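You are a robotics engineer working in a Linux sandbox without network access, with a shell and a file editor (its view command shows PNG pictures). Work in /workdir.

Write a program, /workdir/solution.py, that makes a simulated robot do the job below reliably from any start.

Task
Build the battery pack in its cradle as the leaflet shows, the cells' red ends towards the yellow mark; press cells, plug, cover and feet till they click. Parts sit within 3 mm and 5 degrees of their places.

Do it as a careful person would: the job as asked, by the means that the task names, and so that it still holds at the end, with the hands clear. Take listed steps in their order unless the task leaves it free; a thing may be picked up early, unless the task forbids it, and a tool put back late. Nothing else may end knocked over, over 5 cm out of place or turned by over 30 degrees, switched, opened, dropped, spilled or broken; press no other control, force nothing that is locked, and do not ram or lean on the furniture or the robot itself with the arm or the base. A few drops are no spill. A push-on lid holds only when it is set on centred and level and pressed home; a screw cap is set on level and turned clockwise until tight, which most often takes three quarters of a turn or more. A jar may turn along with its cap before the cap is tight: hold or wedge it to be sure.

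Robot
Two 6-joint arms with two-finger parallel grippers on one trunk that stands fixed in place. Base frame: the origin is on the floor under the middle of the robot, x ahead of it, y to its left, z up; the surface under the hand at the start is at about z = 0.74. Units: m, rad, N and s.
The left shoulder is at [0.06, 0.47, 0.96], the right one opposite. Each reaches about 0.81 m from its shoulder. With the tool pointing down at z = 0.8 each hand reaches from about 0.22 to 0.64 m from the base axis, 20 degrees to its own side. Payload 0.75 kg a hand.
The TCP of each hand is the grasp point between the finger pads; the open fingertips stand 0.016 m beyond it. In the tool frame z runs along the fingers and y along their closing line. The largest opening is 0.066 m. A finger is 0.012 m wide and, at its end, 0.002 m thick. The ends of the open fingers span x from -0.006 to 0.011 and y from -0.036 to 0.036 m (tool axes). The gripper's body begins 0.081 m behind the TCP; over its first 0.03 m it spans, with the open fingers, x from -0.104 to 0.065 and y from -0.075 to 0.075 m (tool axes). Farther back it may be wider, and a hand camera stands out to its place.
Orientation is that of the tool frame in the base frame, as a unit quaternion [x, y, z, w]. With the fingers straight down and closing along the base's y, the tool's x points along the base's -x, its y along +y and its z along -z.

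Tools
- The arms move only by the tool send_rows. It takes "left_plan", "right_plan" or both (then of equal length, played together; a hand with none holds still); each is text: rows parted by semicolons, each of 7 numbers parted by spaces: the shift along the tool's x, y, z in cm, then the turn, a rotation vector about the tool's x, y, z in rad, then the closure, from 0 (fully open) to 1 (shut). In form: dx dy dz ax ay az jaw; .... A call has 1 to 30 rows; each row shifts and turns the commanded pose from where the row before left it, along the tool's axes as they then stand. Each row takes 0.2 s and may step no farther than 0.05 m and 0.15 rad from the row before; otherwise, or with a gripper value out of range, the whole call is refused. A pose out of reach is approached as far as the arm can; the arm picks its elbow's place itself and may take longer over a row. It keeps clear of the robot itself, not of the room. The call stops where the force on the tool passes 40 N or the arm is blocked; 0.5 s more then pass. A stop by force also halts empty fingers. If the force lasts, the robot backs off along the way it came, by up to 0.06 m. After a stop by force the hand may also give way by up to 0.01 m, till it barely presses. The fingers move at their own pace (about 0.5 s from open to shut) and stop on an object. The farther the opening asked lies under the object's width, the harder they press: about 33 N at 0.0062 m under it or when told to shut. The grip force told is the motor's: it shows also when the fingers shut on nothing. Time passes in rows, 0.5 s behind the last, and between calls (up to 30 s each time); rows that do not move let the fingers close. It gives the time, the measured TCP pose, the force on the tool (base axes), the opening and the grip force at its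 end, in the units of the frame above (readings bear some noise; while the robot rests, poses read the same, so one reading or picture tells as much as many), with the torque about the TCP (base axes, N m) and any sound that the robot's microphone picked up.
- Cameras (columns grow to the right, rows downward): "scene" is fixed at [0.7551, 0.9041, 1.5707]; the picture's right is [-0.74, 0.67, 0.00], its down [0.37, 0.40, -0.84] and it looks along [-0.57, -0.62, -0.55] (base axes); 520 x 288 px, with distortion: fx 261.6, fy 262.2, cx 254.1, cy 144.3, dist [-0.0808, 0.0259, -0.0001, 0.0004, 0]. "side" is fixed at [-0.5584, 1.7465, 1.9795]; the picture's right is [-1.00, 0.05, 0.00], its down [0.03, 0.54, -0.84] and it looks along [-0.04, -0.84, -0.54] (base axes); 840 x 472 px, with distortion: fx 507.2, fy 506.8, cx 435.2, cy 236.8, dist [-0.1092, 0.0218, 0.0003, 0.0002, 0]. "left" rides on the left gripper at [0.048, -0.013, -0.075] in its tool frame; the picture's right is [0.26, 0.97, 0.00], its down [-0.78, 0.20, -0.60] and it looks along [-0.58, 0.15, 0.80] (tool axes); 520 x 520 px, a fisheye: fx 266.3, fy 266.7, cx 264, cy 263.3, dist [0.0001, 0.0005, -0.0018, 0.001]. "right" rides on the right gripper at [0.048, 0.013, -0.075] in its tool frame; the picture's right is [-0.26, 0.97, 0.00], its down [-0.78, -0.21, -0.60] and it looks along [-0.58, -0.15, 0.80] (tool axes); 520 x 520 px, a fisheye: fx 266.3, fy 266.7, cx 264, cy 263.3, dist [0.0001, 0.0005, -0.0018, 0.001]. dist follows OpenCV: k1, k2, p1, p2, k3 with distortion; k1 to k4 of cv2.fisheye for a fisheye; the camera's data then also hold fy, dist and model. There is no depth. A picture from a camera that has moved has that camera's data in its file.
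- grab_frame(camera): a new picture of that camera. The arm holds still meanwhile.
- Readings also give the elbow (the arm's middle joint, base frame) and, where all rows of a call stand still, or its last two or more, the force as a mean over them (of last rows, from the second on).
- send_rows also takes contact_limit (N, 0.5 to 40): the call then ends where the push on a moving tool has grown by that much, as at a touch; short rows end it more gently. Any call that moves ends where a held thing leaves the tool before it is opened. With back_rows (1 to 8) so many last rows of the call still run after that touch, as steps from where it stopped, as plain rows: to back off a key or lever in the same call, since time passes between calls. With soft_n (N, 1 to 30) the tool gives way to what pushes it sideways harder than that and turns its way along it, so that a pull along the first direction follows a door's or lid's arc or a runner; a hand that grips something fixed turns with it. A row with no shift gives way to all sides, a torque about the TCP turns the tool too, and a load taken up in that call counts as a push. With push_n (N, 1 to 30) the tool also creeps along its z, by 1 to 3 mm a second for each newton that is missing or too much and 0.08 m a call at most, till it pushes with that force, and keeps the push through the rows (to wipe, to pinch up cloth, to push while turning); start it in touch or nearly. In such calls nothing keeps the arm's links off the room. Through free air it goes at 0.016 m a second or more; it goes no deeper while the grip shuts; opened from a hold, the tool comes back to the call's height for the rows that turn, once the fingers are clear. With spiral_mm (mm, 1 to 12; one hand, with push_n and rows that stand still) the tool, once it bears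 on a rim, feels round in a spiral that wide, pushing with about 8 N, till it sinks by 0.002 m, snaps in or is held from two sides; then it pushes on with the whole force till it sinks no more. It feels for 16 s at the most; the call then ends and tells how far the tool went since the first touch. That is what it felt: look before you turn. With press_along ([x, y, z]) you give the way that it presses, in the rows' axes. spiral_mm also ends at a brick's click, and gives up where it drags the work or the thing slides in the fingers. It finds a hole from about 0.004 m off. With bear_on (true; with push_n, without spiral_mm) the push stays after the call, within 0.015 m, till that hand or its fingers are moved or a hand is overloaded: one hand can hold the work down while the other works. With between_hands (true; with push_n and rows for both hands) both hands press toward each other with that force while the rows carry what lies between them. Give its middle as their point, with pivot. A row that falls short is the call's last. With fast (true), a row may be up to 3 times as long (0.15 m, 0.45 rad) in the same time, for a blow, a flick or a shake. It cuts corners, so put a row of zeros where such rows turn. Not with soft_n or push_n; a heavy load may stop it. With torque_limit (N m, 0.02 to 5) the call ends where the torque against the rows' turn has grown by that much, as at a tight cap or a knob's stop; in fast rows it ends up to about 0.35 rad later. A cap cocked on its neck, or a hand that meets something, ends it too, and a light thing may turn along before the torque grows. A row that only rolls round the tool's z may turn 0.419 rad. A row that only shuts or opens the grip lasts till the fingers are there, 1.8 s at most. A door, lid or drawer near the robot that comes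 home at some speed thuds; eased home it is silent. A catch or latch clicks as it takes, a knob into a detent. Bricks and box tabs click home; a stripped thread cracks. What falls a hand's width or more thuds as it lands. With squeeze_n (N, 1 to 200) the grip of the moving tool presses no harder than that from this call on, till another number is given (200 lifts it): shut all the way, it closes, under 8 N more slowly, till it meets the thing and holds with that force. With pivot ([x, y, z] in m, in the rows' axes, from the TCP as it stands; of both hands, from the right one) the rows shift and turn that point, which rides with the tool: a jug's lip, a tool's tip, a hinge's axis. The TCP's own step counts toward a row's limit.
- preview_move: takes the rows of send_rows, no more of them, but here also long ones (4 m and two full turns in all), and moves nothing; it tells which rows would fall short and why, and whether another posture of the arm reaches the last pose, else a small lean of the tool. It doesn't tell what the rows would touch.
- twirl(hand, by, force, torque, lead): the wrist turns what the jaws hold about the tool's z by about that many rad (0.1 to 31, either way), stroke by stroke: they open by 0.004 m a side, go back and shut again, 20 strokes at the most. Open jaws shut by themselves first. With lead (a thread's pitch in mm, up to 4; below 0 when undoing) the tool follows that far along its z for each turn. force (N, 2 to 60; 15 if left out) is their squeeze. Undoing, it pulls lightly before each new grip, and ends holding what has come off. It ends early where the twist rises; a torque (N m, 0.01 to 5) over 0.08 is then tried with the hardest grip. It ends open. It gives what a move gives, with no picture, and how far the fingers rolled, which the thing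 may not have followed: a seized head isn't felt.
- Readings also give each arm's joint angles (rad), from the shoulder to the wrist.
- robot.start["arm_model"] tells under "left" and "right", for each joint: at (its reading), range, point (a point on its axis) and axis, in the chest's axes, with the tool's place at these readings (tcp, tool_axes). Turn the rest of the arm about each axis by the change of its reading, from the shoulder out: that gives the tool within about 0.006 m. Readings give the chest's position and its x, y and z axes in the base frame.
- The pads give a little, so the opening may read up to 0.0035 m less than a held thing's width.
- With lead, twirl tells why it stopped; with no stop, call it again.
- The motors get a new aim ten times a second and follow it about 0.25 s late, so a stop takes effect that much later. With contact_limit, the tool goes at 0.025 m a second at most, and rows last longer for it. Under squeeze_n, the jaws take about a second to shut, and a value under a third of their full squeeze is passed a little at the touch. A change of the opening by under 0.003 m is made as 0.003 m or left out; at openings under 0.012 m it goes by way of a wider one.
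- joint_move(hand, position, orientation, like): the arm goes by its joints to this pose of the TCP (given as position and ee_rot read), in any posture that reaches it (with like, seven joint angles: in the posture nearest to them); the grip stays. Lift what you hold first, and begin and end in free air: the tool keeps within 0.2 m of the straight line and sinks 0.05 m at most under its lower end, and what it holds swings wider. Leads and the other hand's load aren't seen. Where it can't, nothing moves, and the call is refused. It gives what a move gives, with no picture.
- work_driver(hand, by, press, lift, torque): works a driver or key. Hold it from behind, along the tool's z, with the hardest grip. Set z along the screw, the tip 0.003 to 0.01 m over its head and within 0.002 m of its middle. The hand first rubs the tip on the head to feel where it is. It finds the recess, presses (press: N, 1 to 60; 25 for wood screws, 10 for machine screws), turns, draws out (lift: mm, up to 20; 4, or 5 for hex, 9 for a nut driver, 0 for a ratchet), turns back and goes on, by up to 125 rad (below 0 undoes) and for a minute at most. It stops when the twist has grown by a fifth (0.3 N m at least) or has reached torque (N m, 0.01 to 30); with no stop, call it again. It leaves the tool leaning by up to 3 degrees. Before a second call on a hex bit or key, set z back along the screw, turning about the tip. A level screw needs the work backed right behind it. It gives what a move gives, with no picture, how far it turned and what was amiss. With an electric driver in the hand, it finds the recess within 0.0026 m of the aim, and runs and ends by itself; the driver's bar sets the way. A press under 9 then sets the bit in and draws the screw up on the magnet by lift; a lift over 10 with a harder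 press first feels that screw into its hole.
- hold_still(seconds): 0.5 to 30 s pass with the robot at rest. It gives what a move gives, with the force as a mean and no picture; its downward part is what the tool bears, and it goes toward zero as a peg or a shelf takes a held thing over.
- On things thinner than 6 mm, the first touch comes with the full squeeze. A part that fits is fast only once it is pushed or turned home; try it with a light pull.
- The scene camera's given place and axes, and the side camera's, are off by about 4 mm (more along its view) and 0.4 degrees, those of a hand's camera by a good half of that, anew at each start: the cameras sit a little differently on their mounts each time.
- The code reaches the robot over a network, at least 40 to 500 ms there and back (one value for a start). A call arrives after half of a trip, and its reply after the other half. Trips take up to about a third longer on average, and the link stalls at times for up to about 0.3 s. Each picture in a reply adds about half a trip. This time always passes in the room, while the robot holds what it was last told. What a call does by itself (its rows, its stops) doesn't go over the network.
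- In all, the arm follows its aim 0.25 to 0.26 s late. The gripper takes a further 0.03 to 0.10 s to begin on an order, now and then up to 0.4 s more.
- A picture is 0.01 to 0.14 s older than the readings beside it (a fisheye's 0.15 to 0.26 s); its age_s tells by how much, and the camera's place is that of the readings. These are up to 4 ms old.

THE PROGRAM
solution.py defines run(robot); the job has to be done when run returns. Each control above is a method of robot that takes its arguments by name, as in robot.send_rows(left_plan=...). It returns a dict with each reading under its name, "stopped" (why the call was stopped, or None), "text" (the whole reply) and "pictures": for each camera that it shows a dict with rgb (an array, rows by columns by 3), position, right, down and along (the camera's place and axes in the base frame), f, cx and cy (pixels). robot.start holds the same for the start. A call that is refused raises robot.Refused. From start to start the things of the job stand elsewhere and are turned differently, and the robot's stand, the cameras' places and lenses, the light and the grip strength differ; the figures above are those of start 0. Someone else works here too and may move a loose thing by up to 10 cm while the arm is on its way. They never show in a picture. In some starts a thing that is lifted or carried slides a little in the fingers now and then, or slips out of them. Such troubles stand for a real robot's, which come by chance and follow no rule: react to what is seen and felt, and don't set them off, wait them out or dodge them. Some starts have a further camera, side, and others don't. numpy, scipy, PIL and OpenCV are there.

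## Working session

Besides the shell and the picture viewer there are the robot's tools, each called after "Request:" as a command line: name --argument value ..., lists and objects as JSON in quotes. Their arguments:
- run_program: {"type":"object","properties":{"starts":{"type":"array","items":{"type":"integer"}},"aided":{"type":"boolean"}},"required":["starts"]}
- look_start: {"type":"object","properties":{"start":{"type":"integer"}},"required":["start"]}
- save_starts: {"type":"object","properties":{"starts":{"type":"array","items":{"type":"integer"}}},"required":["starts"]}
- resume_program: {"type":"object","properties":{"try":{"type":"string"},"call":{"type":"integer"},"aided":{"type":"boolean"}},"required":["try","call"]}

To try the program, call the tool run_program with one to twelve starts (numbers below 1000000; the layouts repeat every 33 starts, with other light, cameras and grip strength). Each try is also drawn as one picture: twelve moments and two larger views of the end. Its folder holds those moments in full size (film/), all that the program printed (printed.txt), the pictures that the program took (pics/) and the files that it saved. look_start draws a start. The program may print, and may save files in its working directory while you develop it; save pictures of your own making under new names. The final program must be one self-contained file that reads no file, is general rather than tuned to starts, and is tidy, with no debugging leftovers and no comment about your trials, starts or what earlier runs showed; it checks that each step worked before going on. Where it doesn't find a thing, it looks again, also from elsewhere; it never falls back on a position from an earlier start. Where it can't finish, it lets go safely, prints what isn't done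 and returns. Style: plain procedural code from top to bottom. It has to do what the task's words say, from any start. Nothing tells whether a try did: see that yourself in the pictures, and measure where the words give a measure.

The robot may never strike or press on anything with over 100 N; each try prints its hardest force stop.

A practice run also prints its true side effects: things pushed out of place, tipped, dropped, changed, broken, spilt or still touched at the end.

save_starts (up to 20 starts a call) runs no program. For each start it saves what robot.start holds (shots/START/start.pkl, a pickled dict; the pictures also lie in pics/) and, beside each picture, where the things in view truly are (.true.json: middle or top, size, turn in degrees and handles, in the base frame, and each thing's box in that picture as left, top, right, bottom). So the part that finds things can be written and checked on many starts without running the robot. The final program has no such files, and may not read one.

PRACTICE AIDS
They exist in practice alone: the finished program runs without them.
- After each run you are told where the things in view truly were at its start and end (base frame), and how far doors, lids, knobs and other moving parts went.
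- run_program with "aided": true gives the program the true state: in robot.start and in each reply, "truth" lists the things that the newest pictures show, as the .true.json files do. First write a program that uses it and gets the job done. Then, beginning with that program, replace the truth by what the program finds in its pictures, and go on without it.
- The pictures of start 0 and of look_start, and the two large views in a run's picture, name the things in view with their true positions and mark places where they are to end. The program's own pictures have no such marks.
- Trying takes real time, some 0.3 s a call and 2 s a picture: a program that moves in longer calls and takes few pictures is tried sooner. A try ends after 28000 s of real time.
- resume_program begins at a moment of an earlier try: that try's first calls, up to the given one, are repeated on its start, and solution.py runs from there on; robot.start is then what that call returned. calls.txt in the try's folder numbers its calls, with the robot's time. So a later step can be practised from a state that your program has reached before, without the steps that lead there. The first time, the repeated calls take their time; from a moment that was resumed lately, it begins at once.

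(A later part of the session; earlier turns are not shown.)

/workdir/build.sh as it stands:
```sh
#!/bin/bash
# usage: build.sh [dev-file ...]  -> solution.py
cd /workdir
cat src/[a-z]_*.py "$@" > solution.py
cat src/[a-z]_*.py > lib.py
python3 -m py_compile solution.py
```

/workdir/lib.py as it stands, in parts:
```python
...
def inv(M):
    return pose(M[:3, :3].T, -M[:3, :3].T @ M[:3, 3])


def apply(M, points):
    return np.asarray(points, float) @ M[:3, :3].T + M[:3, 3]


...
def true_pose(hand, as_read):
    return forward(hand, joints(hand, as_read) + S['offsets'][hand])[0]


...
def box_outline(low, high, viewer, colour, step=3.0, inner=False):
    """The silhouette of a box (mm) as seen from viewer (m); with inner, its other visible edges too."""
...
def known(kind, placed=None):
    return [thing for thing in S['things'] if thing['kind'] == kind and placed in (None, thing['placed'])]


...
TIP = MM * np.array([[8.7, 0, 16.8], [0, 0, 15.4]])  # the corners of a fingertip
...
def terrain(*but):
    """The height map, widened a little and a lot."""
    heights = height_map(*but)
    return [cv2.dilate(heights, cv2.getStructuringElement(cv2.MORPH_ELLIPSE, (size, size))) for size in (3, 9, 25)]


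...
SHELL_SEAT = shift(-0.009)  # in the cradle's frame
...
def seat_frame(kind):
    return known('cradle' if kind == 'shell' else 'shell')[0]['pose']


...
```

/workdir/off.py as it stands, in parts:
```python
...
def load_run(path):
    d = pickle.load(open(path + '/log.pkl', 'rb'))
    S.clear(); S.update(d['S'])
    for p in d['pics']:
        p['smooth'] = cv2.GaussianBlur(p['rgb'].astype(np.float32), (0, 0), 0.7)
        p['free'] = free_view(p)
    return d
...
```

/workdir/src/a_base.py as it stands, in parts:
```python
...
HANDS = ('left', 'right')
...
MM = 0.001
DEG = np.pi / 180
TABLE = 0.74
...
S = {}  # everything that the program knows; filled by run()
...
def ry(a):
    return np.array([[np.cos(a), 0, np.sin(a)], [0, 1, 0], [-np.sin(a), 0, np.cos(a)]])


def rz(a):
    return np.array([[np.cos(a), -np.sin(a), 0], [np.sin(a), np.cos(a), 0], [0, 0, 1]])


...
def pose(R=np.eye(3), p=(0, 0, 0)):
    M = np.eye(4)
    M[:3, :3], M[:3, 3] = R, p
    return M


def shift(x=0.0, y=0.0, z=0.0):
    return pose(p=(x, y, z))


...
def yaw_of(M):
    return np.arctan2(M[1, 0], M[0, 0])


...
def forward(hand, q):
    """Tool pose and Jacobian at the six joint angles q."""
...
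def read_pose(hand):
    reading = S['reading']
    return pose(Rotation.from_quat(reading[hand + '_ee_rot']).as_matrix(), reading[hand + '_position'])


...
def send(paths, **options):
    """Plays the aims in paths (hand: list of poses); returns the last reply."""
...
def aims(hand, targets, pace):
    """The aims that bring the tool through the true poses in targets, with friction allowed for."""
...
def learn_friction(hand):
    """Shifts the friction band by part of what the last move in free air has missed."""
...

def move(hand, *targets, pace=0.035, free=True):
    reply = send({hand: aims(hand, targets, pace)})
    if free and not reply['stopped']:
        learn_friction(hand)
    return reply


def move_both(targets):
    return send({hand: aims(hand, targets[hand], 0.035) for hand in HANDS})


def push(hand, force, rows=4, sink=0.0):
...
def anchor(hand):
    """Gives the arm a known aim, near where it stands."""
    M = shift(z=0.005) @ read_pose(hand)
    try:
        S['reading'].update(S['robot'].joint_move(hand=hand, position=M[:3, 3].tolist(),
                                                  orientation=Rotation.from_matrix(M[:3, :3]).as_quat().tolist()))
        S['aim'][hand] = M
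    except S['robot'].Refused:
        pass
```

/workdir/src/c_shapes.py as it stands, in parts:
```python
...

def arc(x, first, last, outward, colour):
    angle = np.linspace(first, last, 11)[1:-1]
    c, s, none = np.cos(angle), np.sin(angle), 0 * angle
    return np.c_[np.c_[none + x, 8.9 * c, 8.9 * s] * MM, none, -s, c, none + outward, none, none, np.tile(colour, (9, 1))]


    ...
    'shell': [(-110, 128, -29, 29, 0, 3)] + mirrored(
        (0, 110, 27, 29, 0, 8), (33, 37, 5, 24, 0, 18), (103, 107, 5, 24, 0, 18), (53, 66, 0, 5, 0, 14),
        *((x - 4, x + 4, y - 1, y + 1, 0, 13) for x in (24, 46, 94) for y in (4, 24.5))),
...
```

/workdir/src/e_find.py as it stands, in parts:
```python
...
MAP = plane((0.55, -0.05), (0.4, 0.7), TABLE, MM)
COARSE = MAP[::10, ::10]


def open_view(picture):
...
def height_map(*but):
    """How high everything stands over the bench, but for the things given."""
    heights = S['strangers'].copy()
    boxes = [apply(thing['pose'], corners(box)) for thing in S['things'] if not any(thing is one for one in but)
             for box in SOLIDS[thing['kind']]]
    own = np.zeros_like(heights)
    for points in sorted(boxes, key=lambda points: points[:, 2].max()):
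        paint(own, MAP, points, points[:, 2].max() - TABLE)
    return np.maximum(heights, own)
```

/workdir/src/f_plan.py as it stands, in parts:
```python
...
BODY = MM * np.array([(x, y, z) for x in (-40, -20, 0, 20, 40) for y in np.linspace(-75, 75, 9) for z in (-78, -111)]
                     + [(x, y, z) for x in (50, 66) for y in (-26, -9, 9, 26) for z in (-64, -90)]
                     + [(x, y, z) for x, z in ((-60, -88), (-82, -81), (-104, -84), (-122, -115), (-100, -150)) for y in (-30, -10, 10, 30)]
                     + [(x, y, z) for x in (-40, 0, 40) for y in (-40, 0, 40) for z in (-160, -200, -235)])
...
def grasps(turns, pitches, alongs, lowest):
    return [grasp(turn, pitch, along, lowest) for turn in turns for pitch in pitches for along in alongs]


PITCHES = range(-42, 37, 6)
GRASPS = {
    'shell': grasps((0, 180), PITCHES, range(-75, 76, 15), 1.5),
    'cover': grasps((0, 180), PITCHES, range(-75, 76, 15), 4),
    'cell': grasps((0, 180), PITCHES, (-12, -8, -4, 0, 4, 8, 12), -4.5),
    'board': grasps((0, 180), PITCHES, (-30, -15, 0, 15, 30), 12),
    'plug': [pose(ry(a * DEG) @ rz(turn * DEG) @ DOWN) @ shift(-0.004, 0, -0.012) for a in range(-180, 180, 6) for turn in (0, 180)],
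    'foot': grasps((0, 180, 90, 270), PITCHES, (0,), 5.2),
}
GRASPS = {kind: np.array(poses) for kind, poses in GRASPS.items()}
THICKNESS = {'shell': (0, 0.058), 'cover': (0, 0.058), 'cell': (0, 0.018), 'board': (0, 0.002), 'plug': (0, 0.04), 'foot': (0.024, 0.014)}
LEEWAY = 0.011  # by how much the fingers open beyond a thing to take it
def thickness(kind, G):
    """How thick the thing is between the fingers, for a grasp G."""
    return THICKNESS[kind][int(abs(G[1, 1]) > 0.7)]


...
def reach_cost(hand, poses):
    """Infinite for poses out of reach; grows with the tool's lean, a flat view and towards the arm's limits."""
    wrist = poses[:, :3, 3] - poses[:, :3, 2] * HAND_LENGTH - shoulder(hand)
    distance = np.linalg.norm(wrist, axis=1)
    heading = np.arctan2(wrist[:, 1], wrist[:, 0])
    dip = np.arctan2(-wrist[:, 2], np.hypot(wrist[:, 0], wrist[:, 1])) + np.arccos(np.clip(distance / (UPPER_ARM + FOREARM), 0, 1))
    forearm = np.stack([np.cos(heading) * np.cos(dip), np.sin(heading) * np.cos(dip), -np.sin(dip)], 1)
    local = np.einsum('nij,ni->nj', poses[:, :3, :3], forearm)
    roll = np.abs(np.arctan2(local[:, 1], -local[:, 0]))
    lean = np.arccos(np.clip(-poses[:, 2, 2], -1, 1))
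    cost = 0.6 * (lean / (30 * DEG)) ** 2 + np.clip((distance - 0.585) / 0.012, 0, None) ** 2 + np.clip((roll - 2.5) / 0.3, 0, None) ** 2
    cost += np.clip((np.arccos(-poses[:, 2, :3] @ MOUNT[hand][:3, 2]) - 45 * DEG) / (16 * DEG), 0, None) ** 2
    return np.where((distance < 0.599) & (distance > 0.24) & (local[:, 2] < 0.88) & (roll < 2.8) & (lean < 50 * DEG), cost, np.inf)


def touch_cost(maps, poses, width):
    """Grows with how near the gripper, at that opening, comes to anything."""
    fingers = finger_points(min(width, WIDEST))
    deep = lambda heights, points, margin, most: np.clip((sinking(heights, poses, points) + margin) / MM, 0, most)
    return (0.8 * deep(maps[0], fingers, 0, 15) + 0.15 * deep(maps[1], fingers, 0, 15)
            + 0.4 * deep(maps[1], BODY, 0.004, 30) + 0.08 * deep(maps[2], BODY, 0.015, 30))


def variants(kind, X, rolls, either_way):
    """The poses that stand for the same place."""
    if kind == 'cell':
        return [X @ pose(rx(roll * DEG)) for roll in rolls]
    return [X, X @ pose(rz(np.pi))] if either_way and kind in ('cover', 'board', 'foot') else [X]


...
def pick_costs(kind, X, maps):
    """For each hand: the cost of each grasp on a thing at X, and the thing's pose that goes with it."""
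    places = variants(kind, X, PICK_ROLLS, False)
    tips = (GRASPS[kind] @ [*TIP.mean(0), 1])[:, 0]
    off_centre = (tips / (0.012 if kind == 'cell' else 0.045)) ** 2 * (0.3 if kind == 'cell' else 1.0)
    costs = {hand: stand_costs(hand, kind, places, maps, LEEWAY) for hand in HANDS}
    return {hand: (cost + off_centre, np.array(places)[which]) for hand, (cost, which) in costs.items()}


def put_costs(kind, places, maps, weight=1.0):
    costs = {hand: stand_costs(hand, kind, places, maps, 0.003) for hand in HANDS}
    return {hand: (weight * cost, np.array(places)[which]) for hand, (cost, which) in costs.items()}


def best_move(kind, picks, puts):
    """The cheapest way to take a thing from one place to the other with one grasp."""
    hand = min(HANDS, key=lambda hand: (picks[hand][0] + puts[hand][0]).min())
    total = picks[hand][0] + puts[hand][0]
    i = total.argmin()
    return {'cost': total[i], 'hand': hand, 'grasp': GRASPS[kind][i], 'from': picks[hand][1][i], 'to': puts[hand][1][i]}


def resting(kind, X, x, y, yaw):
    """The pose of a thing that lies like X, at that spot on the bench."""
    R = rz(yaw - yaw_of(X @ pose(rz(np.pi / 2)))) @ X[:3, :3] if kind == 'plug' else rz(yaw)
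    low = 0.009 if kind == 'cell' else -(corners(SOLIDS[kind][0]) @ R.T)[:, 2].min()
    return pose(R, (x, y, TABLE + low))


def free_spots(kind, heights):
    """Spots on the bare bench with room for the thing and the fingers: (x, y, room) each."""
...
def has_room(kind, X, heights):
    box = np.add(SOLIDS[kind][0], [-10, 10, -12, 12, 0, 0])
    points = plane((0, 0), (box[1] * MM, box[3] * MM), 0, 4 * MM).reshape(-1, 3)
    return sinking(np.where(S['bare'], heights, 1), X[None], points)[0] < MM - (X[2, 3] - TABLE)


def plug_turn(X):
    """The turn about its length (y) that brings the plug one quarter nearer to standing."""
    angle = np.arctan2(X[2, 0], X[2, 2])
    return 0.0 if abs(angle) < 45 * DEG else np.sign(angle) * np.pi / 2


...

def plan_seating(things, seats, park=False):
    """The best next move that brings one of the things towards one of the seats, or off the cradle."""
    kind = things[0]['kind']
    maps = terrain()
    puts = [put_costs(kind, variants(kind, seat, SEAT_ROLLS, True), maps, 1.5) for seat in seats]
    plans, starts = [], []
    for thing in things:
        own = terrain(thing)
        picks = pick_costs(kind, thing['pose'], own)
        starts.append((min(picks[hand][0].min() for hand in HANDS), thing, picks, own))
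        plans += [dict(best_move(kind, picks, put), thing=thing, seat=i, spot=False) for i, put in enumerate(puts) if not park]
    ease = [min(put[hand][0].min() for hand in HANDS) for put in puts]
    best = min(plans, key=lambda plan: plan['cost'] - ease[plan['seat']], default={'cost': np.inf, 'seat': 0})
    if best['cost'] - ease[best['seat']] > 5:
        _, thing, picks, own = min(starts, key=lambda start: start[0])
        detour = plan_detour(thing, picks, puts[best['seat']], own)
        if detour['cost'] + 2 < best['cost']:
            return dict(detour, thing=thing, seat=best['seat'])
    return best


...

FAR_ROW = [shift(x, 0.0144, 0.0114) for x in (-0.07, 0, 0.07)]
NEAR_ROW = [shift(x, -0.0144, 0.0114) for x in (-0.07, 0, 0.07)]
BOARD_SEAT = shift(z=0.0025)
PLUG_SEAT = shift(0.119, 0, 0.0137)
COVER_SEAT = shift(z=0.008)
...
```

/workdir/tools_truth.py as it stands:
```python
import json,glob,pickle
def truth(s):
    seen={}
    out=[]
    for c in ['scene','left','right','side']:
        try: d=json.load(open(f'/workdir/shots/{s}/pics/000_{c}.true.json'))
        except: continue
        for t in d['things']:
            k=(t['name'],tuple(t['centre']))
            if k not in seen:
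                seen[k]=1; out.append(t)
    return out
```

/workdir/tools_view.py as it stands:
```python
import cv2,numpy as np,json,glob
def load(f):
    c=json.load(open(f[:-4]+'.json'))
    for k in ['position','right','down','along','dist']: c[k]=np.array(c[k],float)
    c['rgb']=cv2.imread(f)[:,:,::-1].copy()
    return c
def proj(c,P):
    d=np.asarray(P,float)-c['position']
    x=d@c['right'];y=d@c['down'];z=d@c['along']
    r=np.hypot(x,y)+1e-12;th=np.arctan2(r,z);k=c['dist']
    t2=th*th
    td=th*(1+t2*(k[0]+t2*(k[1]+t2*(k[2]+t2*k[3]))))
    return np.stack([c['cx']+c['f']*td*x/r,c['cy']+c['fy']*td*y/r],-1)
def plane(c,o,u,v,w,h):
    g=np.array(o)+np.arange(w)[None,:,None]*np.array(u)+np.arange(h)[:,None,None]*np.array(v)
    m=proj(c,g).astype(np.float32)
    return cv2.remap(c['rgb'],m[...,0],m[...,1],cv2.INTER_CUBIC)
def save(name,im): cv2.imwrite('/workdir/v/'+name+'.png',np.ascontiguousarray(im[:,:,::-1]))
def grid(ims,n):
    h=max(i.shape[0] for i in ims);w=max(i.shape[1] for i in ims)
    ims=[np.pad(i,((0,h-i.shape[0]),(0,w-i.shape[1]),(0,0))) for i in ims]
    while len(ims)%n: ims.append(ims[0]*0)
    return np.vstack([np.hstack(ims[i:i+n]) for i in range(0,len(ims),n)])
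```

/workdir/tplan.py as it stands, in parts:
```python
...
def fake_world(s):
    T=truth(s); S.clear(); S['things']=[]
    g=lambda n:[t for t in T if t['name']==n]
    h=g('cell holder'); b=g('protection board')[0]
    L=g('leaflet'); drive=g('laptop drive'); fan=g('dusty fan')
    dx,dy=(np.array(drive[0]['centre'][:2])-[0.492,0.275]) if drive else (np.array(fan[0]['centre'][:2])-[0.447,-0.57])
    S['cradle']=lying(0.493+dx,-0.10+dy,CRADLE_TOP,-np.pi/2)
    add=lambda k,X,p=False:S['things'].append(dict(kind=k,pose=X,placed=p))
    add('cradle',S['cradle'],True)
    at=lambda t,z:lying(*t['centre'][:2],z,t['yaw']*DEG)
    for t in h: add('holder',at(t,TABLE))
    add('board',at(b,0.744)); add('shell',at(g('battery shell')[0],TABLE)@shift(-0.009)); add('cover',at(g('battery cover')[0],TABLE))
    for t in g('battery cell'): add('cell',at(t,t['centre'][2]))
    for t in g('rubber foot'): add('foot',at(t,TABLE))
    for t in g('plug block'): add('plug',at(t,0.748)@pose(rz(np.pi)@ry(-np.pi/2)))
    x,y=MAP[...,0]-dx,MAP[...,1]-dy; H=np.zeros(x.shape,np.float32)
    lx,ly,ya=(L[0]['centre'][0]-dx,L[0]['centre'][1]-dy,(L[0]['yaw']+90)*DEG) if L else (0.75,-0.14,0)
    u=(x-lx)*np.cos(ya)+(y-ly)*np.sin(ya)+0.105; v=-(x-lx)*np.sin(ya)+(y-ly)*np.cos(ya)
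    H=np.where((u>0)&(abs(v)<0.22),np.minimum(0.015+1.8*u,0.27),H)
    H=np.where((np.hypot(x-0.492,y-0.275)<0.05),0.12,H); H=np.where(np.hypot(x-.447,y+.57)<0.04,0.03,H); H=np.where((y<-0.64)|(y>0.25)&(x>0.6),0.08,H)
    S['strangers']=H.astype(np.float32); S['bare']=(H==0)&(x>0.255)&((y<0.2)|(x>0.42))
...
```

View /workdir/v/a.png

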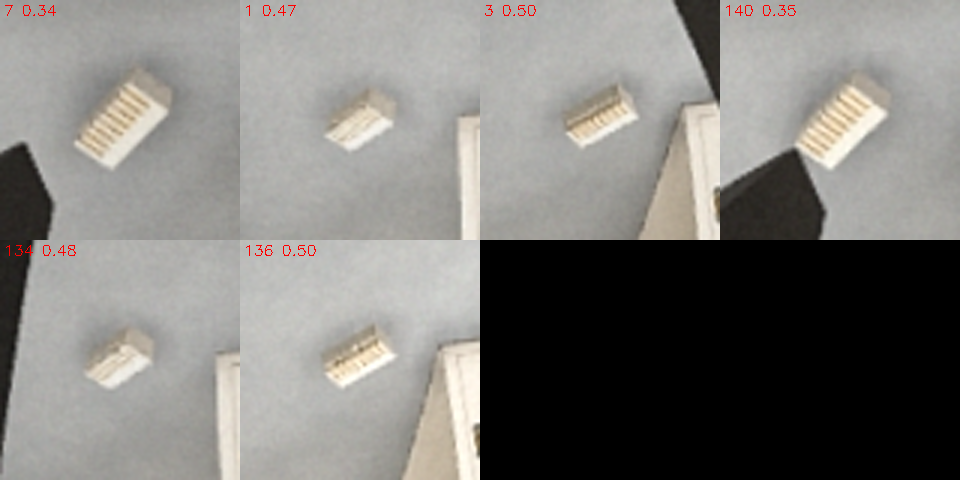

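```bash
cd /workdir; cat > t1.py <<'E'
from off import *
for run,idx in (('runs/015_start2',(57,63,69,75,81,87)),):
  d=load_run(run)
  for i in idx:
    p=d['pics'][i+1]
    q=d['pics'][i]; fr=true_pose(q['hand'],q['tool'])
    c=min([t for t in q['things'] if 'grip' in t and t['kind']=='cell' and not t['placed']],key=lambda t:0 if np.allclose(t['grip'],[u for u in q['things'] if 'grip' in u and not u['placed'] and u['kind']=='cell'][0]['grip']) else 1)
    for c in [t for t in q['things'] if 'grip' in t and t['kind']=='cell' and not t['placed']]:
        X=fr@c['grip']; sh=known('shell')[0]['pose']
        tips=apply(inv(c['grip']),TIP)*1000
        print(i,q['hand'],'tips',tips.round(1).tolist(),'tool z in shell',(inv(sh)@fr)[:3,2].round(2),'cell x',(inv(sh)@X)[:3,0].round(3))
E
./py t1.py; grep "push\|SOUND" runs/015_start1/printed.txt | cut -c1-90 | head -50; ./py show.py runs/015_start2 113,114,-114,135,136,-136 1 3
```

```text
57 left tips [[0.7, 0.2, -0.8], [-8.0, 0.3, 0.6]] tool z in shell [-0.    0.13 -0.99] cell x [1. 0. 0.]
63 left tips [[-12.1, -0.2, -4.9], [-3.5, -0.2, -3.5]] tool z in shell [ 0.    0.12 -0.99] cell x [ 1. -0. -0.]
69 right tips [[3.5, 0.2, -6.3], [12.3, 0.3, -5.7]] tool z in shell [-0.08  0.23 -0.97] cell x [ 1.   -0.01  0.01]
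75 left tips [[0.3, -0.0, -7.0], [-8.4, 0.2, -5.7]] tool z in shell [ 0.   -0.01 -1.  ] cell x [ 1.    0.   -0.01]
81 right tips [[11.2, -0.2, -6.2], [3.0, -0.3, -3.0]] tool z in shell [-0.21  0.   -0.98] cell x [ 1.    0.01 -0.01]
87 left tips [[-3.7, 0.2, -3.3], [-11.5, 0.2, 0.8]] tool z in shell [-0.31  0.01 -0.95] cell x [1.   0.   0.01]
[181|31] push 0 [-0.3 -0.5  0.5] [2.8, -1.0, 6.6] 0
[182|31] push 3 [-0.4 -0.4  0.8] [6.3, -4.8, 12.5] 0
[184|31] push 8 [-0.3 -0.4  1. ] [0.9, -0.9, 18.5] 0
[254|47] push 0 [1.  0.5 9.1] [-2.2, 1.6, 4.0] 0
[255|47] push 3 [1.1 0.5 6.7] [2.3, -1.5, 7.7] 0
[257|47]   SOUND heard: snap
[257|47] push 8 [ 0.6 -0.2  2.8] [3.6, -2.3, 9.9] 1
[284|53] push 0 [0.5 1.4 8.2] [3.1, -1.3, 5.6] 0
[285|53] push 3 [0.4 1.4 7.4] [-0.1, 0.3, 7.1] 0
[287|53]   SOUND heard: snap
[287|53] push 8 [-0.3  0.1  2.9] [0.4, 0.6, 9.5] 1
[323|59] push 0 [0.4 0.6 6.7] [-6.5, -6.8, 7.7] 0
[324|59] push 3 [-0.   1.3  6.1] [2.0, 1.6, 9.5] 0
[325|59]   SOUND heard: snap
[325|59] push 8 [0.1 1.  0.7] [-3.9, -4.3, 11.7] 1
[360|65] push 0 [ 0.7 -0.3  5.7] [6.0, -7.6, 7.2] 0
[362|65] push 3 [ 0.7 -0.7  4.5] [-1.4, 2.1, 8.9] 0
[363|65]   SOUND heard: snap
[363|65] push 8 [ 0.7 -0.8  1.6] [-1.9, 2.7, 14.2] 1
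[394|71] push 0 [0.2 0.9 8.1] [-3.9, 3.7, 6.0] 0
[395|71] push 3 [0.4 0.7 7.5] [-2.0, 1.4, 7.2] 0
[397|71]   SOUND heard: snap
[397|71] push 8 [ 0.4 -0.1  2.7] [2.3, -1.3, 12.3] 1
[431|77] push 0 [-0.1  0.1  8.6] [-9.2, -8.8, 5.4] 0
[432|77] push 3 [-0.8  0.5  7.7] [2.8, 2.1, 7.7] 0
[434|77]   SOUND heard: snap
[434|77] push 8 [-0.2 -0.   2.3] [-11.3, -11.6, 8.6] 1
[463|83] push 0 [-0.5 -1.3  1. ] [-9.1, 8.1, 3.2] 0
[465|83] push 3 [-0.3 -1.  -0.5] [-2.2, 2.0, 7.2] 0
[466|83] push 8 [-0.1 -0.7 -0.8] [11.9, -12.4, 16.8] 0
```

View /workdir/v/a.png

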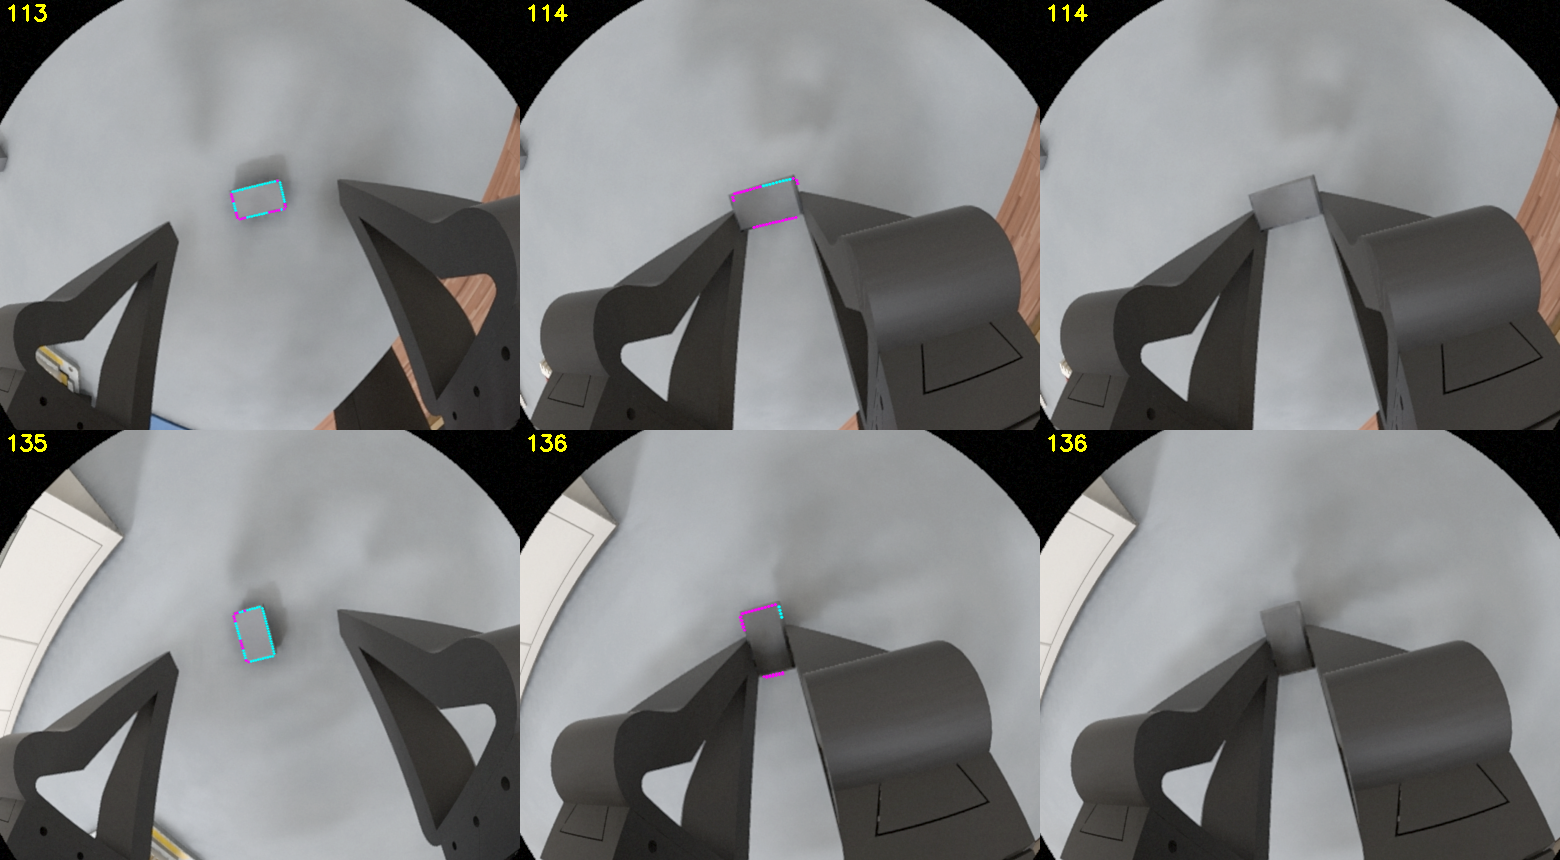

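```bash
cd /workdir; mkdir -p bak; cp -r src bak/src_ctx3; python3 - <<'E'
import re
def sub(path, old, new, count=1):
    s=open(path).read(); assert old in s, (path, old[:60]); open(path,'w').write(s.replace(old,new,count))
# --- base
sub('src/a_base.py','''def move(hand, *targets, pace=0.035, free=True):
    reply = send({hand: aims(hand, targets, pace)})
    if free and not reply['stopped']:
        learn_friction(hand)
    return reply
''','''def move(hand, *targets, pace=0.035, free=True):
    """Moves the tool through the poses; tells whether it got there. Free means that it should touch nothing."""
    if send({hand: aims(hand, targets, pace)})['stopped']:
        return False
    if free and np.linalg.norm((forward(hand, S['goal'][hand][0])[0] - read_pose(hand))[:3, 3]) > 0.014:
        anchor(hand)
        return False
    if free:
        learn_friction(hand)
    return True
''')
sub('src/a_base.py','''    """Gives the arm a known aim, near where it stands."""''','''    """Gives the arm a known aim, near where it stands; an arm that falls short drops the aim that it had."""''')
# --- shapes
sub('src/c_shapes.py','''def arc(''','''def held_foot_shape(colour):
    return lambda viewer: box_outline((-11.8, -6.9, 0), (11.8, 6.9, 12), viewer, colour, 1.2)


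def arc(''')
sub('src/c_shapes.py','(0, 110, 27, 29, 0, 8)','(0, 110, 25, 29, 0, 9)')
# --- plan
sub('src/f_plan.py','''    'cell': grasps((0, 180), PITCHES, (-12, -8, -4, 0, 4, 8, 12), -4.5),''','''    'cell': grasps((0, 180), PITCHES, (-10, -5, 0, 5, 10), -3.5),''')
sub('src/f_plan.py','''for a in range(-180, 180, 6) for turn in (0, 180)],
    'foot': grasps((0, 180, 90, 270), PITCHES, (0,), 5.2),''','''for a in range(-180, 180, 6) for turn in (0, 180)]
    + [pose(ry(a * DEG) @ rz(np.pi / 2)) @ G for a in (0, 90, 180, 270) for G in grasps((0, 180), PITCHES, (0,), -3)],
    'foot': grasps((0, 180, 90, 270), PITCHES, (0,), 6),''')
sub('src/f_plan.py','''THICKNESS = {'shell': (0, 0.058), 'cover': (0, 0.058), 'cell': (0, 0.018), 'board': (0, 0.002), 'plug': (0, 0.04), 'foot': (0.024, 0.014)}''',
'''SIZE = {'shell': (238, 58, 18), 'cover': (220, 58, 16), 'cell': (65, 18, 18), 'board': (124, 2, 18), 'plug': (16, 40, 20),
        'foot': (24, 14, 12)}''')
sub('src/f_plan.py','''    return THICKNESS[kind][int(abs(G[1, 1]) > 0.7)]''','''    return SIZE[kind][np.abs(G[:3, 1]).argmax()] * MM''')
sub('src/f_plan.py','''    return np.where((distance < 0.599) & (distance > 0.24) & (local[:, 2] < 0.88) & (roll < 2.8) & (lean < 50 * DEG), cost, np.inf)''',
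'''    good = (distance < 0.599) & (distance > 0.24) & (local[:, 2] < 0.88) & (roll < 2.8) & (lean < 50 * DEG)
    doubtful = good & (poses[:, 0, 3] < TRUNK[0] + 0.24)
    body = BODY @ poses[doubtful][:, ::2, :3].transpose(0, 2, 1) + poses[doubtful][:, None, ::2, 3]
    good[doubtful] = ~(body < TRUNK).all(2).any(1)
    return np.where(good, cost, np.inf)''')
sub('src/f_plan.py',"poses[doubtful][:, ::2, :3]","poses[doubtful][:, :3:2, :3]")
sub('src/f_plan.py',"poses[doubtful][:, None, ::2, 3]","poses[doubtful][:, None, :3:2, 3]")
sub('src/e_find.py','''COARSE = MAP[::10, ::10]
''','''COARSE = MAP[::10, ::10]
TRUNK = (0.18, 0.91)  # the robot's own trunk reaches to this x, up to this z
''')
sub('src/e_find.py','''    heights = S['strangers'].copy()
''','''    heights = np.where(MAP[..., 0] < TRUNK[0] - 0.012, np.float32(TRUNK[1] - TABLE - 0.015), S['strangers'])
''')
s=open('src/f_plan.py').read()
a=s.index('def plug_turn(X):'); b=s.index('def plan_seating(')
s=s[:a]+'''def plug_turns(kind, X):
    """The turns about its length that bring a plug one quarter nearer to standing."""
    angle = np.arctan2(X[2, 0], X[2, 2])
    if kind != 'plug' or abs(angle) < 45 * DEG:
        return []
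    return [np.sign(angle) * np.pi / 2] if abs(angle) < 135 * DEG else [np.pi / 2, -np.pi / 2]


def onward_cost(kind, rest, seat_puts, maps):
    """What it costs to bring a thing on from the bench."""
    picks = pick_costs(kind, rest, maps)
    costs = [picks[hand][0][(rest @ pose(ry(turn)) @ GRASPS[kind])[:, 2, 2] < -np.cos(56 * DEG)].min()
             for turn in plug_turns(kind, rest) for hand in HANDS]
    return min(costs) + 10 if costs else best_move(kind, picks, seat_puts)['cost']


def plan_detour(thing, picks, seat_puts, maps, turn):
    """The cheapest move to a spot on the bench, from where the thing goes on; a plug is turned on the way."""
    kind, X = thing['kind'], thing['pose'] @ pose(ry(turn))
    spots = free_spots(kind, maps[0])
    spots = spots[np.random.default_rng(len(spots) + len(S['failed'])).permutation(len(spots))[:70]]

    def judge(rest, room, maps):
        places = variants(kind, rest, (0, -12, 12, -24, 24), False)
        if turn:  # set down on its edge, a plug falls the last bit by itself
            places = [resting(kind, rest @ pose(ry(-0.2 * turn)), *rest[:2, 3], yaw_of(rest @ pose(rz(np.pi / 2))))]
        first = best_move(kind, picks, put_costs(kind, places, maps))
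        then = min(onward_cost(kind, rest, seat_puts, maps), 40) if np.isfinite(first['cost']) else 0
        way = np.linalg.norm(rest[:2, 3] - X[:2, 3]) + 0.5 * np.linalg.norm(rest[:2, 3] - S['cradle'][:2, 3])
        return dict(first, cost=first['cost'] + then + 2 * way + 0.04 / room, rest=rest, room=room, spot=True)

    rough = [judge(resting(kind, X, x, y, yaw), room, None) for x, y, room in spots for yaw in np.arange(0, 360, 30) * DEG]
    rough = [plan for plan in sorted(rough, key=lambda plan: plan['cost']) if np.isfinite(plan['cost'])]
    fine = []
    for plan in rough:
        if len(fine) < 20 and has_room(kind, plan['rest'], maps[0]):
            fine.append(judge(plan['rest'], plan['room'], maps))
    return min(fine, key=lambda plan: plan['cost'], default={'cost': np.inf})


'''+s[b:]
s=s.replace('''        detour = plan_detour(thing, picks, puts[best['seat']], own)
        if detour['cost'] + 2 < best['cost']:
            return dict(detour, thing=thing, seat=best['seat'])
    return best
''','''        for turn in plug_turns(kind, thing['pose']) + [0.0]:
            if turn or best['cost'] > 12 or not best['spot']:
                detour = plan_detour(thing, picks, puts[best['seat']], own, turn)
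                if detour['cost'] + 2 < best['cost']:
                    best = dict(detour, thing=thing, seat=best['seat'])
    return best


def cheapest(options, maps, width):
    """Of the poses for each hand, the hand and pose that cost least, with that cost."""
    best = (np.inf, None, None)
    for hand, poses in options.items():
        if len(poses):
            cost = reach_cost(hand, np.array(poses)) + touch_cost(maps, np.array(poses), width)
            best = min(best, (cost.min(), hand, poses[cost.argmin()]), key=lambda option: option[0])
    return best
''')
s=s.replace("default={'cost': np.inf, 'seat': 0})","default={'cost': np.inf, 'seat': 0, 'spot': False})")
s=s.replace('''    return {hand: (cost + off_centre, np.array(places)[which]) for hand, (cost, which) in costs.items()}
''','''    picks = {hand: (cost + off_centre, np.array(places)[which]) for hand, (cost, which) in costs.items()}
    for hand, failed in S['failed']:
        alike = np.abs(picks[hand][1] @ GRASPS[kind] - failed) @ [0.02, 0.02, 0.02, 1] < 0.015
        picks[hand][0][alike.all(1)] += 3
    return picks
''')
s=s.replace('''FAR_ROW = [shift(x, 0.0144, 0.0114) for x in (-0.07, 0, 0.07)]
NEAR_ROW = [shift(x, -0.0144, 0.0114) for x in (-0.07, 0, 0.07)]
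BOARD_SEAT = shift(z=0.0025)
PLUG_SEAT = shift(0.119, 0, 0.0137)''','''FAR_ROW = [shift(x, 0.0145, 0.0127) for x in (-0.07, 0, 0.07)]
NEAR_ROW = [shift(x, -0.0145, 0.0127) for x in (-0.07, 0, 0.07)]
BOARD_SEAT = shift(z=0.003)
PLUG_SEAT = shift(0.1195, 0, 0.0135)''')
open('src/f_plan.py','w').write(s)
sub('tplan.py',"S.clear(); S['things']=[]","S.clear(); S['things']=[]; S['failed']=[]")
sub('tplan.py',"@pose(rz(np.pi)@ry(-np.pi/2)))","@pose(rz(np.pi*(s//33%2==0))@ry(-np.pi/2)))")
sub('tplan.py',"T=truth(s);","T=truth(s%33);")
E
./build.sh; (./py tplan.py $(seq 0 16) > v/p1.txt 2>&1 &  ./py tplan.py $(seq 17 32) > v/p2.txt 2>&1; wait); cat v/p1.txt v/p2.txt | cut -c1-330
```

```text
0 [ 49. -10.] ce>R1(0,0) ce>R2(0,0) ce>R2(13,13) sh>L4(0,0) sh:L3(29,29) ce:R0(0,0) ce:R0(6,9) ce:R0(6,15) ce:R0(11,0) ce:R0(11,0) ce:R3(16,11) bo:R2(0,0) pl>R5(30,42) pl:R0(0,0) co:R0(0,0) fo:R0(0,0) fo:R1(18,18) 18
1 [49.  5.] ce>L2(0,11) ce>L2(16,11) ce>L2(11,11) sh:L2(11,11) ce:L0(0,7) ce:R0(6,15) ce:L0(6,9) ce:L0(0,0) ce:L0(11,0) ce:R1(11,11) bo:L2(6,6) pl>R5(30,42) pl:R0(6,6) co:R2(29,29) fo:R1(18,18) fo>R3(24,24) fo:L1(18,18) 19
2 [49.  5.] ce>L1(0,0) ce>R2(11,11) ce>L2(11,11) sh:L1(11,11) ce:L0(0,7) ce:L0(6,9) ce:R0(13,15) ce:L0(0,0) ce:L0(0,0) ce:L3(16,13) bo:L2(6,6) pl>R5(30,42) pl:R0(6,6) co:R2(29,29) fo:R1(18,18) fo>R2(0,0) fo:L0(6,6) 17
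3 [ 54. -10.] ce>R2(6,13) sh:L18(42,42) ce:R0(6,9) ce:R0(0,0) ce:R1(16,24) ce:R0(13,6) ce:R3(32,29) ce>L2(13,6) ce:R0(6,6) bo:R2(11,11) pl>R5(30,42) pl:R0(0,0) co:R0(11,11) fo:R0(0,0) fo>R4(18,18) fo:R2(29,29) 17
4 [49.  5.] ce>L1(0,0) ce>L2(11,11) sh:L0(6,6) ce:L0(0,7) ce:R0(6,15) ce:L0(6,9) ce:L0(0,0) ce:L0(11,0) ce>R4(32,29) ce:R1(11,11) bo:L2(6,6) pl>R5(30,42) pl:R0(6,6) co:R2(29,29) fo:R1(18,18) fo>R4(18,18) fo:L1(24,24) 17
5 [ 49. -10.] ce>R1(0,0) ce>R2(24,0) sh>L4(0,0) sh:L3(36,36) ce:R0(0,0) ce:R0(6,9) ce:R0(6,15) ce:R0(0,0) ce:R0(0,0) ce:R1(16,11) bo:R2(0,0) pl>R5(30,42) pl:R0(0,0) co:R0(0,0) fo:R0(0,0) 12
6 [49. -0.] ce>L4(0,0) ce>L4(13,13) sh:L0(11,11) ce:L0(6,15) ce:L0(6,9) ce:R0(0,7) ce:L0(0,0) ce:L1(16,11) ce:R3(26,13) bo:L3(11,11) pl>R5(30,42) pl:R0(0,0) co:R1(24,24) fo:R0(6,6) fo>R5(36,36) fo:L0(0,0) 17
7 [49. -5.] ce>R2(24,6) ce>R2(0,0) ce>R2(6,6) ce>R3(26,24) sh:L2(11,11) ce:R0(6,9) ce:L0(6,9) ce:R0(6,9) ce:R0(6,6) ce:R0(0,0) ce:R3(24,24) bo:R2(6,6) pl>R5(30,42) pl:R0(0,0) co:R0(11,11) fo:R0(0,0) fo:R2(29,29) 26
8 [49.  5.] ce>L1(0,11) ce>L1(0,0) ce>L3(21,18) ce>L2(24,0) sh:L0(6,6) ce:L0(0,7) ce:L0(6,9) ce:R1(0,21) ce:L0(0,0) ce:L0(6,6) ce:L2(24,24) bo:L2(6,6) plug:FAIL co:R2(29,29) fo:R1(18,18) fo>R2(0,0) fo:L1(18,18) 30
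9 [44. 10.] ce>L2(0,0) sh:L0(0,0) ce:L0(0,0) ce:L0(6,9) ce:L0(0,7) ce:L0(0,0) ce:R1(16,11) ce:L5(36,0) bo:L2(0,0) pl>R5(30,42) pl:R0(6,6) co:R2(29,29) fo:L0(0,0) 11
10 [44.  5.] ce>L2(0,0) ce>L2(11,11) sh:L0(0,0) ce:L0(0,0) ce:L0(6,9) ce:R0(0,7) ce:L0(0,0) ce:L0(11,0) ce:R2(18,18) bo:L2(0,0) pl>R5(30,42) pl:R0(0,0) co:R1(18,18) fo:R0(6,6) fo>R2(11,11) fo:L1(18,18) 18
11 [54. -5.] ce>L3(0,0) ce>R3(6,6) ce>R3(21,18) ce>R3(29,18) sh:L4(29,29) ce:R0(6,9) ce:L1(6,21) ce:R0(11,18) ce:R0(0,0) ce:R2(11,13) ce>R5(0,24) ce:L2(24,24) bo:R5(24,24) pl>R5(30,42) pl:R0(0,0) co:R1(18,18) fo:R0(6,6) fo>R4(29,29) fo:L1(24,24) 31
12 [44. -0.] ce>R2(0,0) ce>R2(11,11) ce>R2(16,11) sh:L0(6,6) ce:L0(0,7) ce:R0(6,9) ce:L1(24,0) ce:R0(6,6) ce:R0(0,0) ce:R5(16,18) bo:L2(6,6) plug:FAIL co:R0(6,6) fo:R0(0,0) fo:R2(29,29) 21
13 [54. -5.] ce>R10(11,0) ce>R10(13,6) ce>R12(18,18) sh>L6(11,11) sh:L3(36,36) ce:R0(6,9) ce:L1(6,21) ce:R0(11,18) ce:R0(0,0) ce:R2(11,13) ce:L7(37,13) bo:R5(24,24) pl>R5(30,42) pl:R0(0,0) co:R2(18,18) fo:R0(6,6) fo>R3(11,11) fo:L1(24,24) 26
14 [49. -0.] ce>R2(0,0) ce>R2(0,0) ce>R2(13,6) sh:L0(11,11) ce:R0(6,9) ce:R0(11,18) ce:L1(16,18) ce:R0(0,0) ce:R2(18,18) ce>R5(37,37) ce:L0(0,0) bo:L3(11,11) pl>R5(30,42) pl:R0(0,0) co:R1(18,18) fo:R0(6,6) fo>R5(24,24) fo:L0(0,0) 19
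15 [49. -5.] ce>R8(13,13) ce>L3(24,6) sh:L2(11,11) ce:R0(6,9) ce:L0(6,9) ce:R0(6,9) ce:R0(6,6) ce:L0(6,6) ce:R0(6,6) bo:R2(6,6) plug:FAIL co:R0(11,11) fo:R0(0,0) fo:R2(29,29) 16
16 [49. -0.] ce>R2(0,0) ce>R2(11,0) sh:L0(11,11) ce:L0(6,15) ce:R0(6,9) ce:L0(6,9) ce:L0(0,0) ce:R0(0,0) ce>L2(18,18) ce:L1(11,11) bo:L3(11,11) pl>R5(30,42) pl:R0(0,0) co:R1(24,24) fo:R0(6,6) fo>R2(11,11) fo:L0(0,0) 21
17 [49.  5.] ce>R3(11,0) sh:L0(6,6) ce:L0(0,7) ce:R0(6,15) ce:L0(0,0) ce:R1(11,11) ce:L1(16,11) ce>R2(6,24) ce:L0(0,0) bo:L2(6,6) pl>R5(30,42) pl:R0(6,6) co:R2(29,29) fo:R1(18,18) 14
18 [54. -0.] ce>L3(11,11) sh>L3(0,0) sh:L2(29,29) ce:R0(6,15) ce:L0(6,15) ce:L1(11,24) ce:R1(16,11) ce:L2(0,7) ce>R5(16,11) ce:R3(29,29) bo:L5(29,29) pl>R5(42,30) pl:R0(6,6) co:R3(18,18) fo:R1(18,18) fo>R4(36,36) fo:L0(11,11) 17
19 [ 49. -10.] ce>R1(0,0) ce>R1(0,0) sh>L5(0,0) sh:L3(29,29) ce:R0(0,0) ce:R0(6,9) ce:R0(6,15) ce:R0(0,0) ce:L2(18,18) ce:R2(21,18) bo:R2(0,0) pl>R7(42,30) pl:R0(0,0) co:R0(0,0) fo:R0(0,0) fo:R1(18,18) 17
20 [ 49. -10.] ce>R5(0,0) ce>R5(6,13) ce>R2(11,0) sh:L3(36,36) ce:R0(0,0) ce:R0(6,9) ce:R0(6,15) ce:R0(6,6) ce:R0(0,0) ce:R1(16,11) bo:R2(0,0) pl>R5(30,42) pl:R0(0,0) co:R0(0,0) fo:R0(0,0) fo:R1(18,18) 18
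21 [49. -5.] ce>R1(0,0) ce>R2(6,6) ce>L3(26,16) sh:L1(24,24) ce:R0(6,9) ce:L0(6,9) ce:R0(6,9) ce:R0(6,6) ce:R0(0,0) ce:L0(13,6) bo:R2(6,6) plug:FAIL co:R0(11,11) fo:R0(0,0) fo:R2(29,29) 20
22 [49. -0.] ce>L2(6,6) sh:L1(6,6) ce:L0(6,15) ce:R0(6,9) ce:L0(6,9) ce:R0(0,0) ce:L0(11,0) ce:L5(32,29) bo:L3(11,11) plug:FAIL co:R1(24,24) fo:R0(6,6) fo>R2(18,18) fo:L0(0,0) 14
23 [49. -0.] ce>L2(6,6) ce>R2(11,0) sh:L0(11,11) ce:L0(6,15) ce:R0(6,9) ce:L0(6,9) ce:L0(0,0) ce:L1(11,11) ce:R5(36,36) bo:L3(11,11) pl>R5(30,42) pl:R0(6,6) co:R1(24,24) fo:R0(6,6) fo>R4(0,0) fo:L2(36,36) 22
24 [54. -0.] ce>L2(13,13) ce>R3(11,11) sh:L3(29,29) ce:R0(6,15) ce:L0(6,15) ce:L1(16,24) ce:R1(11,11) ce:R3(29,29) ce>L3(29,29) ce:L0(11,11) bo:L5(29,29) plug:FAIL co>R3(0,0) co:R2(29,29) fo:R1(18,18) fo>R13(42,42) fo:L0(11,11) 24
25 [49. -5.] ce>R2(0,0) ce>L1(0,0) ce>L2(6,6) sh:L1(24,24) ce:R0(6,9) ce:L0(6,9) ce:R0(6,9) ce:R0(13,6) ce:L0(6,6) ce:R1(11,11) bo:R2(6,6) pl>R8(24,48) pl:R0(0,0) co:R0(11,11) fo:R0(0,0) fo:L4(24,24) 21
26 [49. 10.] sh:L0(0,0) ce:L0(0,0) ce:L0(0,0) ce:L0(6,15) ce:L0(0,0) ce:R2(24,24) ce>R2(0,0) ce:L0(13,6) bo:L2(0,0) pl>R5(30,42) pl:R1(18,18) co:R4(36,36) fo:L0(0,0) fo:R1(29,29) 11
27 [54. 10.] ce>L1(0,0) ce>L2(11,11) sh:L0(6,6) ce:L0(6,9) ce:L0(6,9) ce:L2(11,24) ce:L1(16,11) ce:R7(26,27) ce:L7(37,11) bo:L2(6,6) pl:R12(48,42) co>R4(11,11) co:L3(36,36) fo>R2(0,0) fo:L1(24,24) fo>R2(0,0) fo:L1(18,18) 25
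28 [49. 10.] ce>L6(0,0) ce>L6(6,6) ce>L1(6,6) sh:L0(0,0) ce:L0(0,0) ce:L0(6,9) ce:L0(6,15) ce:L0(6,6) ce:L2(26,11) ce:R3(32,29) bo:L2(0,0) pl>R6(30,42) pl:R1(18,18) co:R4(29,29) fo:L0(11,11) fo:L2(29,29) 19
29 [49.  5.] ce>L1(0,0) sh:L0(6,6) ce:L0(0,7) ce:R0(6,15) ce:L0(6,9) ce:R1(11,11) ce:L1(16,11) ce:L1(24,0) bo:L2(6,6) plug:FAIL co:R2(29,29) fo:R1(18,18) fo>R3(24,24) fo:L1(18,18) 14
30 [54. -5.] ce>R16(24,0) sh>L5(6,6) sh:L4(29,29) ce:R0(6,9) ce:R0(11,18) ce:L1(21,22) ce:R0(0,0) ce:L3(26,24) ce:R16(29,18) bo:R5(24,24) pl>R5(30,42) pl:R0(0,0) co:R1(18,18) fo:R0(6,6) fo>R4(24,24) fo:L1(24,24) 17
31 [ 44. -10.] ce>R1(0,0) ce>R1(0,0) sh:L2(18,18) ce:R0(0,0) ce:R0(6,9) ce:R0(0,7) ce:R0(0,0) ce:R0(11,0) ce:L0(11,11) bo:R2(0,0) pl>R7(36,36) pl:R0(0,0) co:R0(0,0) fo:R0(0,0) fo:R0(6,6) 17
32 [49. -5.] ce>R2(11,0) ce>L2(13,6) sh>L2(0,0) sh:L1(24,24) ce:R0(6,9) ce:R0(6,9) ce:L0(13,9) ce:R0(6,6) ce:L0(6,6) ce:R3(26,11) bo:R2(6,6) plug:FAIL co:R0(11,11) fo:R0(0,0) fo:R2(29,29) 18
```

```bash
cd /workdir; cat > t1.py <<'E'
import sys; sys.argv=sys.argv[:1]
from tplan import *
for s in (8,12,15,21,22,24,29,32):
    fake_world(s); plug=known('plug')[0]
    S['things']=[t for t in S['things'] if t['kind'] not in('cell','board')]
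    known('shell')[0].update(pose=S['cradle']@SHELL_SEAT)
    own=terrain(plug); picks=pick_costs('plug',plug['pose'],own)
    print(s,plug['pose'][:2,3],round(yaw_of(plug['pose']@pose(rz(np.pi/2)))/DEG),[(h,int(np.isfinite(picks[h][0]).sum()),round(picks[h][0].min(),1),picks[h][0].argmin()) for h in HANDS])
    p=plan_seating([plug],[seat_frame('plug')@PLUG_SEAT]); print(p['cost'])
for s in (3,13,30,27):
    fake_world(s); print(s,S['cradle'][:2,3],[(t['kind'],(t['pose'][:2,3]*1000).round(),round(yaw_of(t['pose'])/DEG)) for t in S['things'] if t['kind'] in('shell','cell','holder')])
E
./py t1.py
```

```text
8 [ 0.57 -0.03] -57 [('left', 3, np.float64(4.1), np.int64(175)), ('right', 2, np.float64(1.6), np.int64(99))]
inf
12 [ 0.54 -0.16] -59 [('left', 0, np.float64(inf), np.int64(0)), ('right', 33, np.float64(0.0), np.int64(155))]
inf
15 [ 0.63 -0.31] -12 [('left', 0, np.float64(inf), np.int64(0)), ('right', 31, np.float64(0.2), np.int64(172))]
inf
21 [ 0.56 -0.1 ] -65 [('left', 0, np.float64(inf), np.int64(0)), ('right', 5, np.float64(0.1), np.int64(95))]
inf
22 [ 0.55 -0.08] -143 [('left', 0, np.float64(inf), np.int64(0)), ('right', 3, np.float64(0.2), np.int64(167))]
inf
24 [ 0.6  -0.28] -30 [('left', 0, np.float64(inf), np.int64(0)), ('right', 37, np.float64(0.0), np.int64(155))]
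inf
29 [ 0.56 -0.01] -138 [('left', 2, np.float64(2.8), np.int64(101)), ('right', 1, np.float64(2.3), np.int64(164))]
inf
32 [ 0.31 -0.46] 115 [('left', 0, np.float64(inf), np.int64(0)), ('right', 20, np.float64(0.0), np.int64(154))]
inf
3 [ 0.54 -0.1 ] [('holder', array([ 370., -111.]), -93), ('shell', array([483., 143.]), 15), ('cell', array([ 435., -135.]), -116), ('cell', array([552.,  64.]), -180), ('cell', array([ 614., -102.]), -101), ('cell', array([376.,  48.]), 0), ('cell', array([494., -71.]), 21), ('cell', array([350., -13.]), -22)]
13 [ 0.54 -0.05] [('holder', array([388., -55.]), -88), ('shell', array([520., 194.]), -169), ('cell', array([630.,  35.]), -118), ('cell', array([449., 101.]), 173), ('cell', array([ 497., -135.]), -157), ('cell', array([ 562., -136.]), 87), ('cell', array([ 422., -342.]), -100), ('cell', array([561., -40.]), -139)]
30 [ 0.54 -0.05] [('holder', array([400., -45.]), -89), ('shell', array([489., 172.]), -8), ('cell', array([621., 100.]), -48), ('cell', array([ 426., -169.]), -99), ('cell', array([529., -27.]), 134), ('cell', array([ 473., -139.]), 86), ('cell', array([394., -66.]), -131), ('cell', array([ 709., -300.]), 109)]
27 [0.54 0.1 ] [('holder', array([403., 100.]), -90), ('shell', array([458., 310.]), 155), ('cell', array([512., 154.]), -172), ('cell', array([388., -95.]), -36), ('cell', array([507.,  45.]), -76), ('cell', array([305.,  77.]), -28), ('cell', array([626.,  68.]), -125), ('cell', array([ 490., -141.]), -130)]
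```

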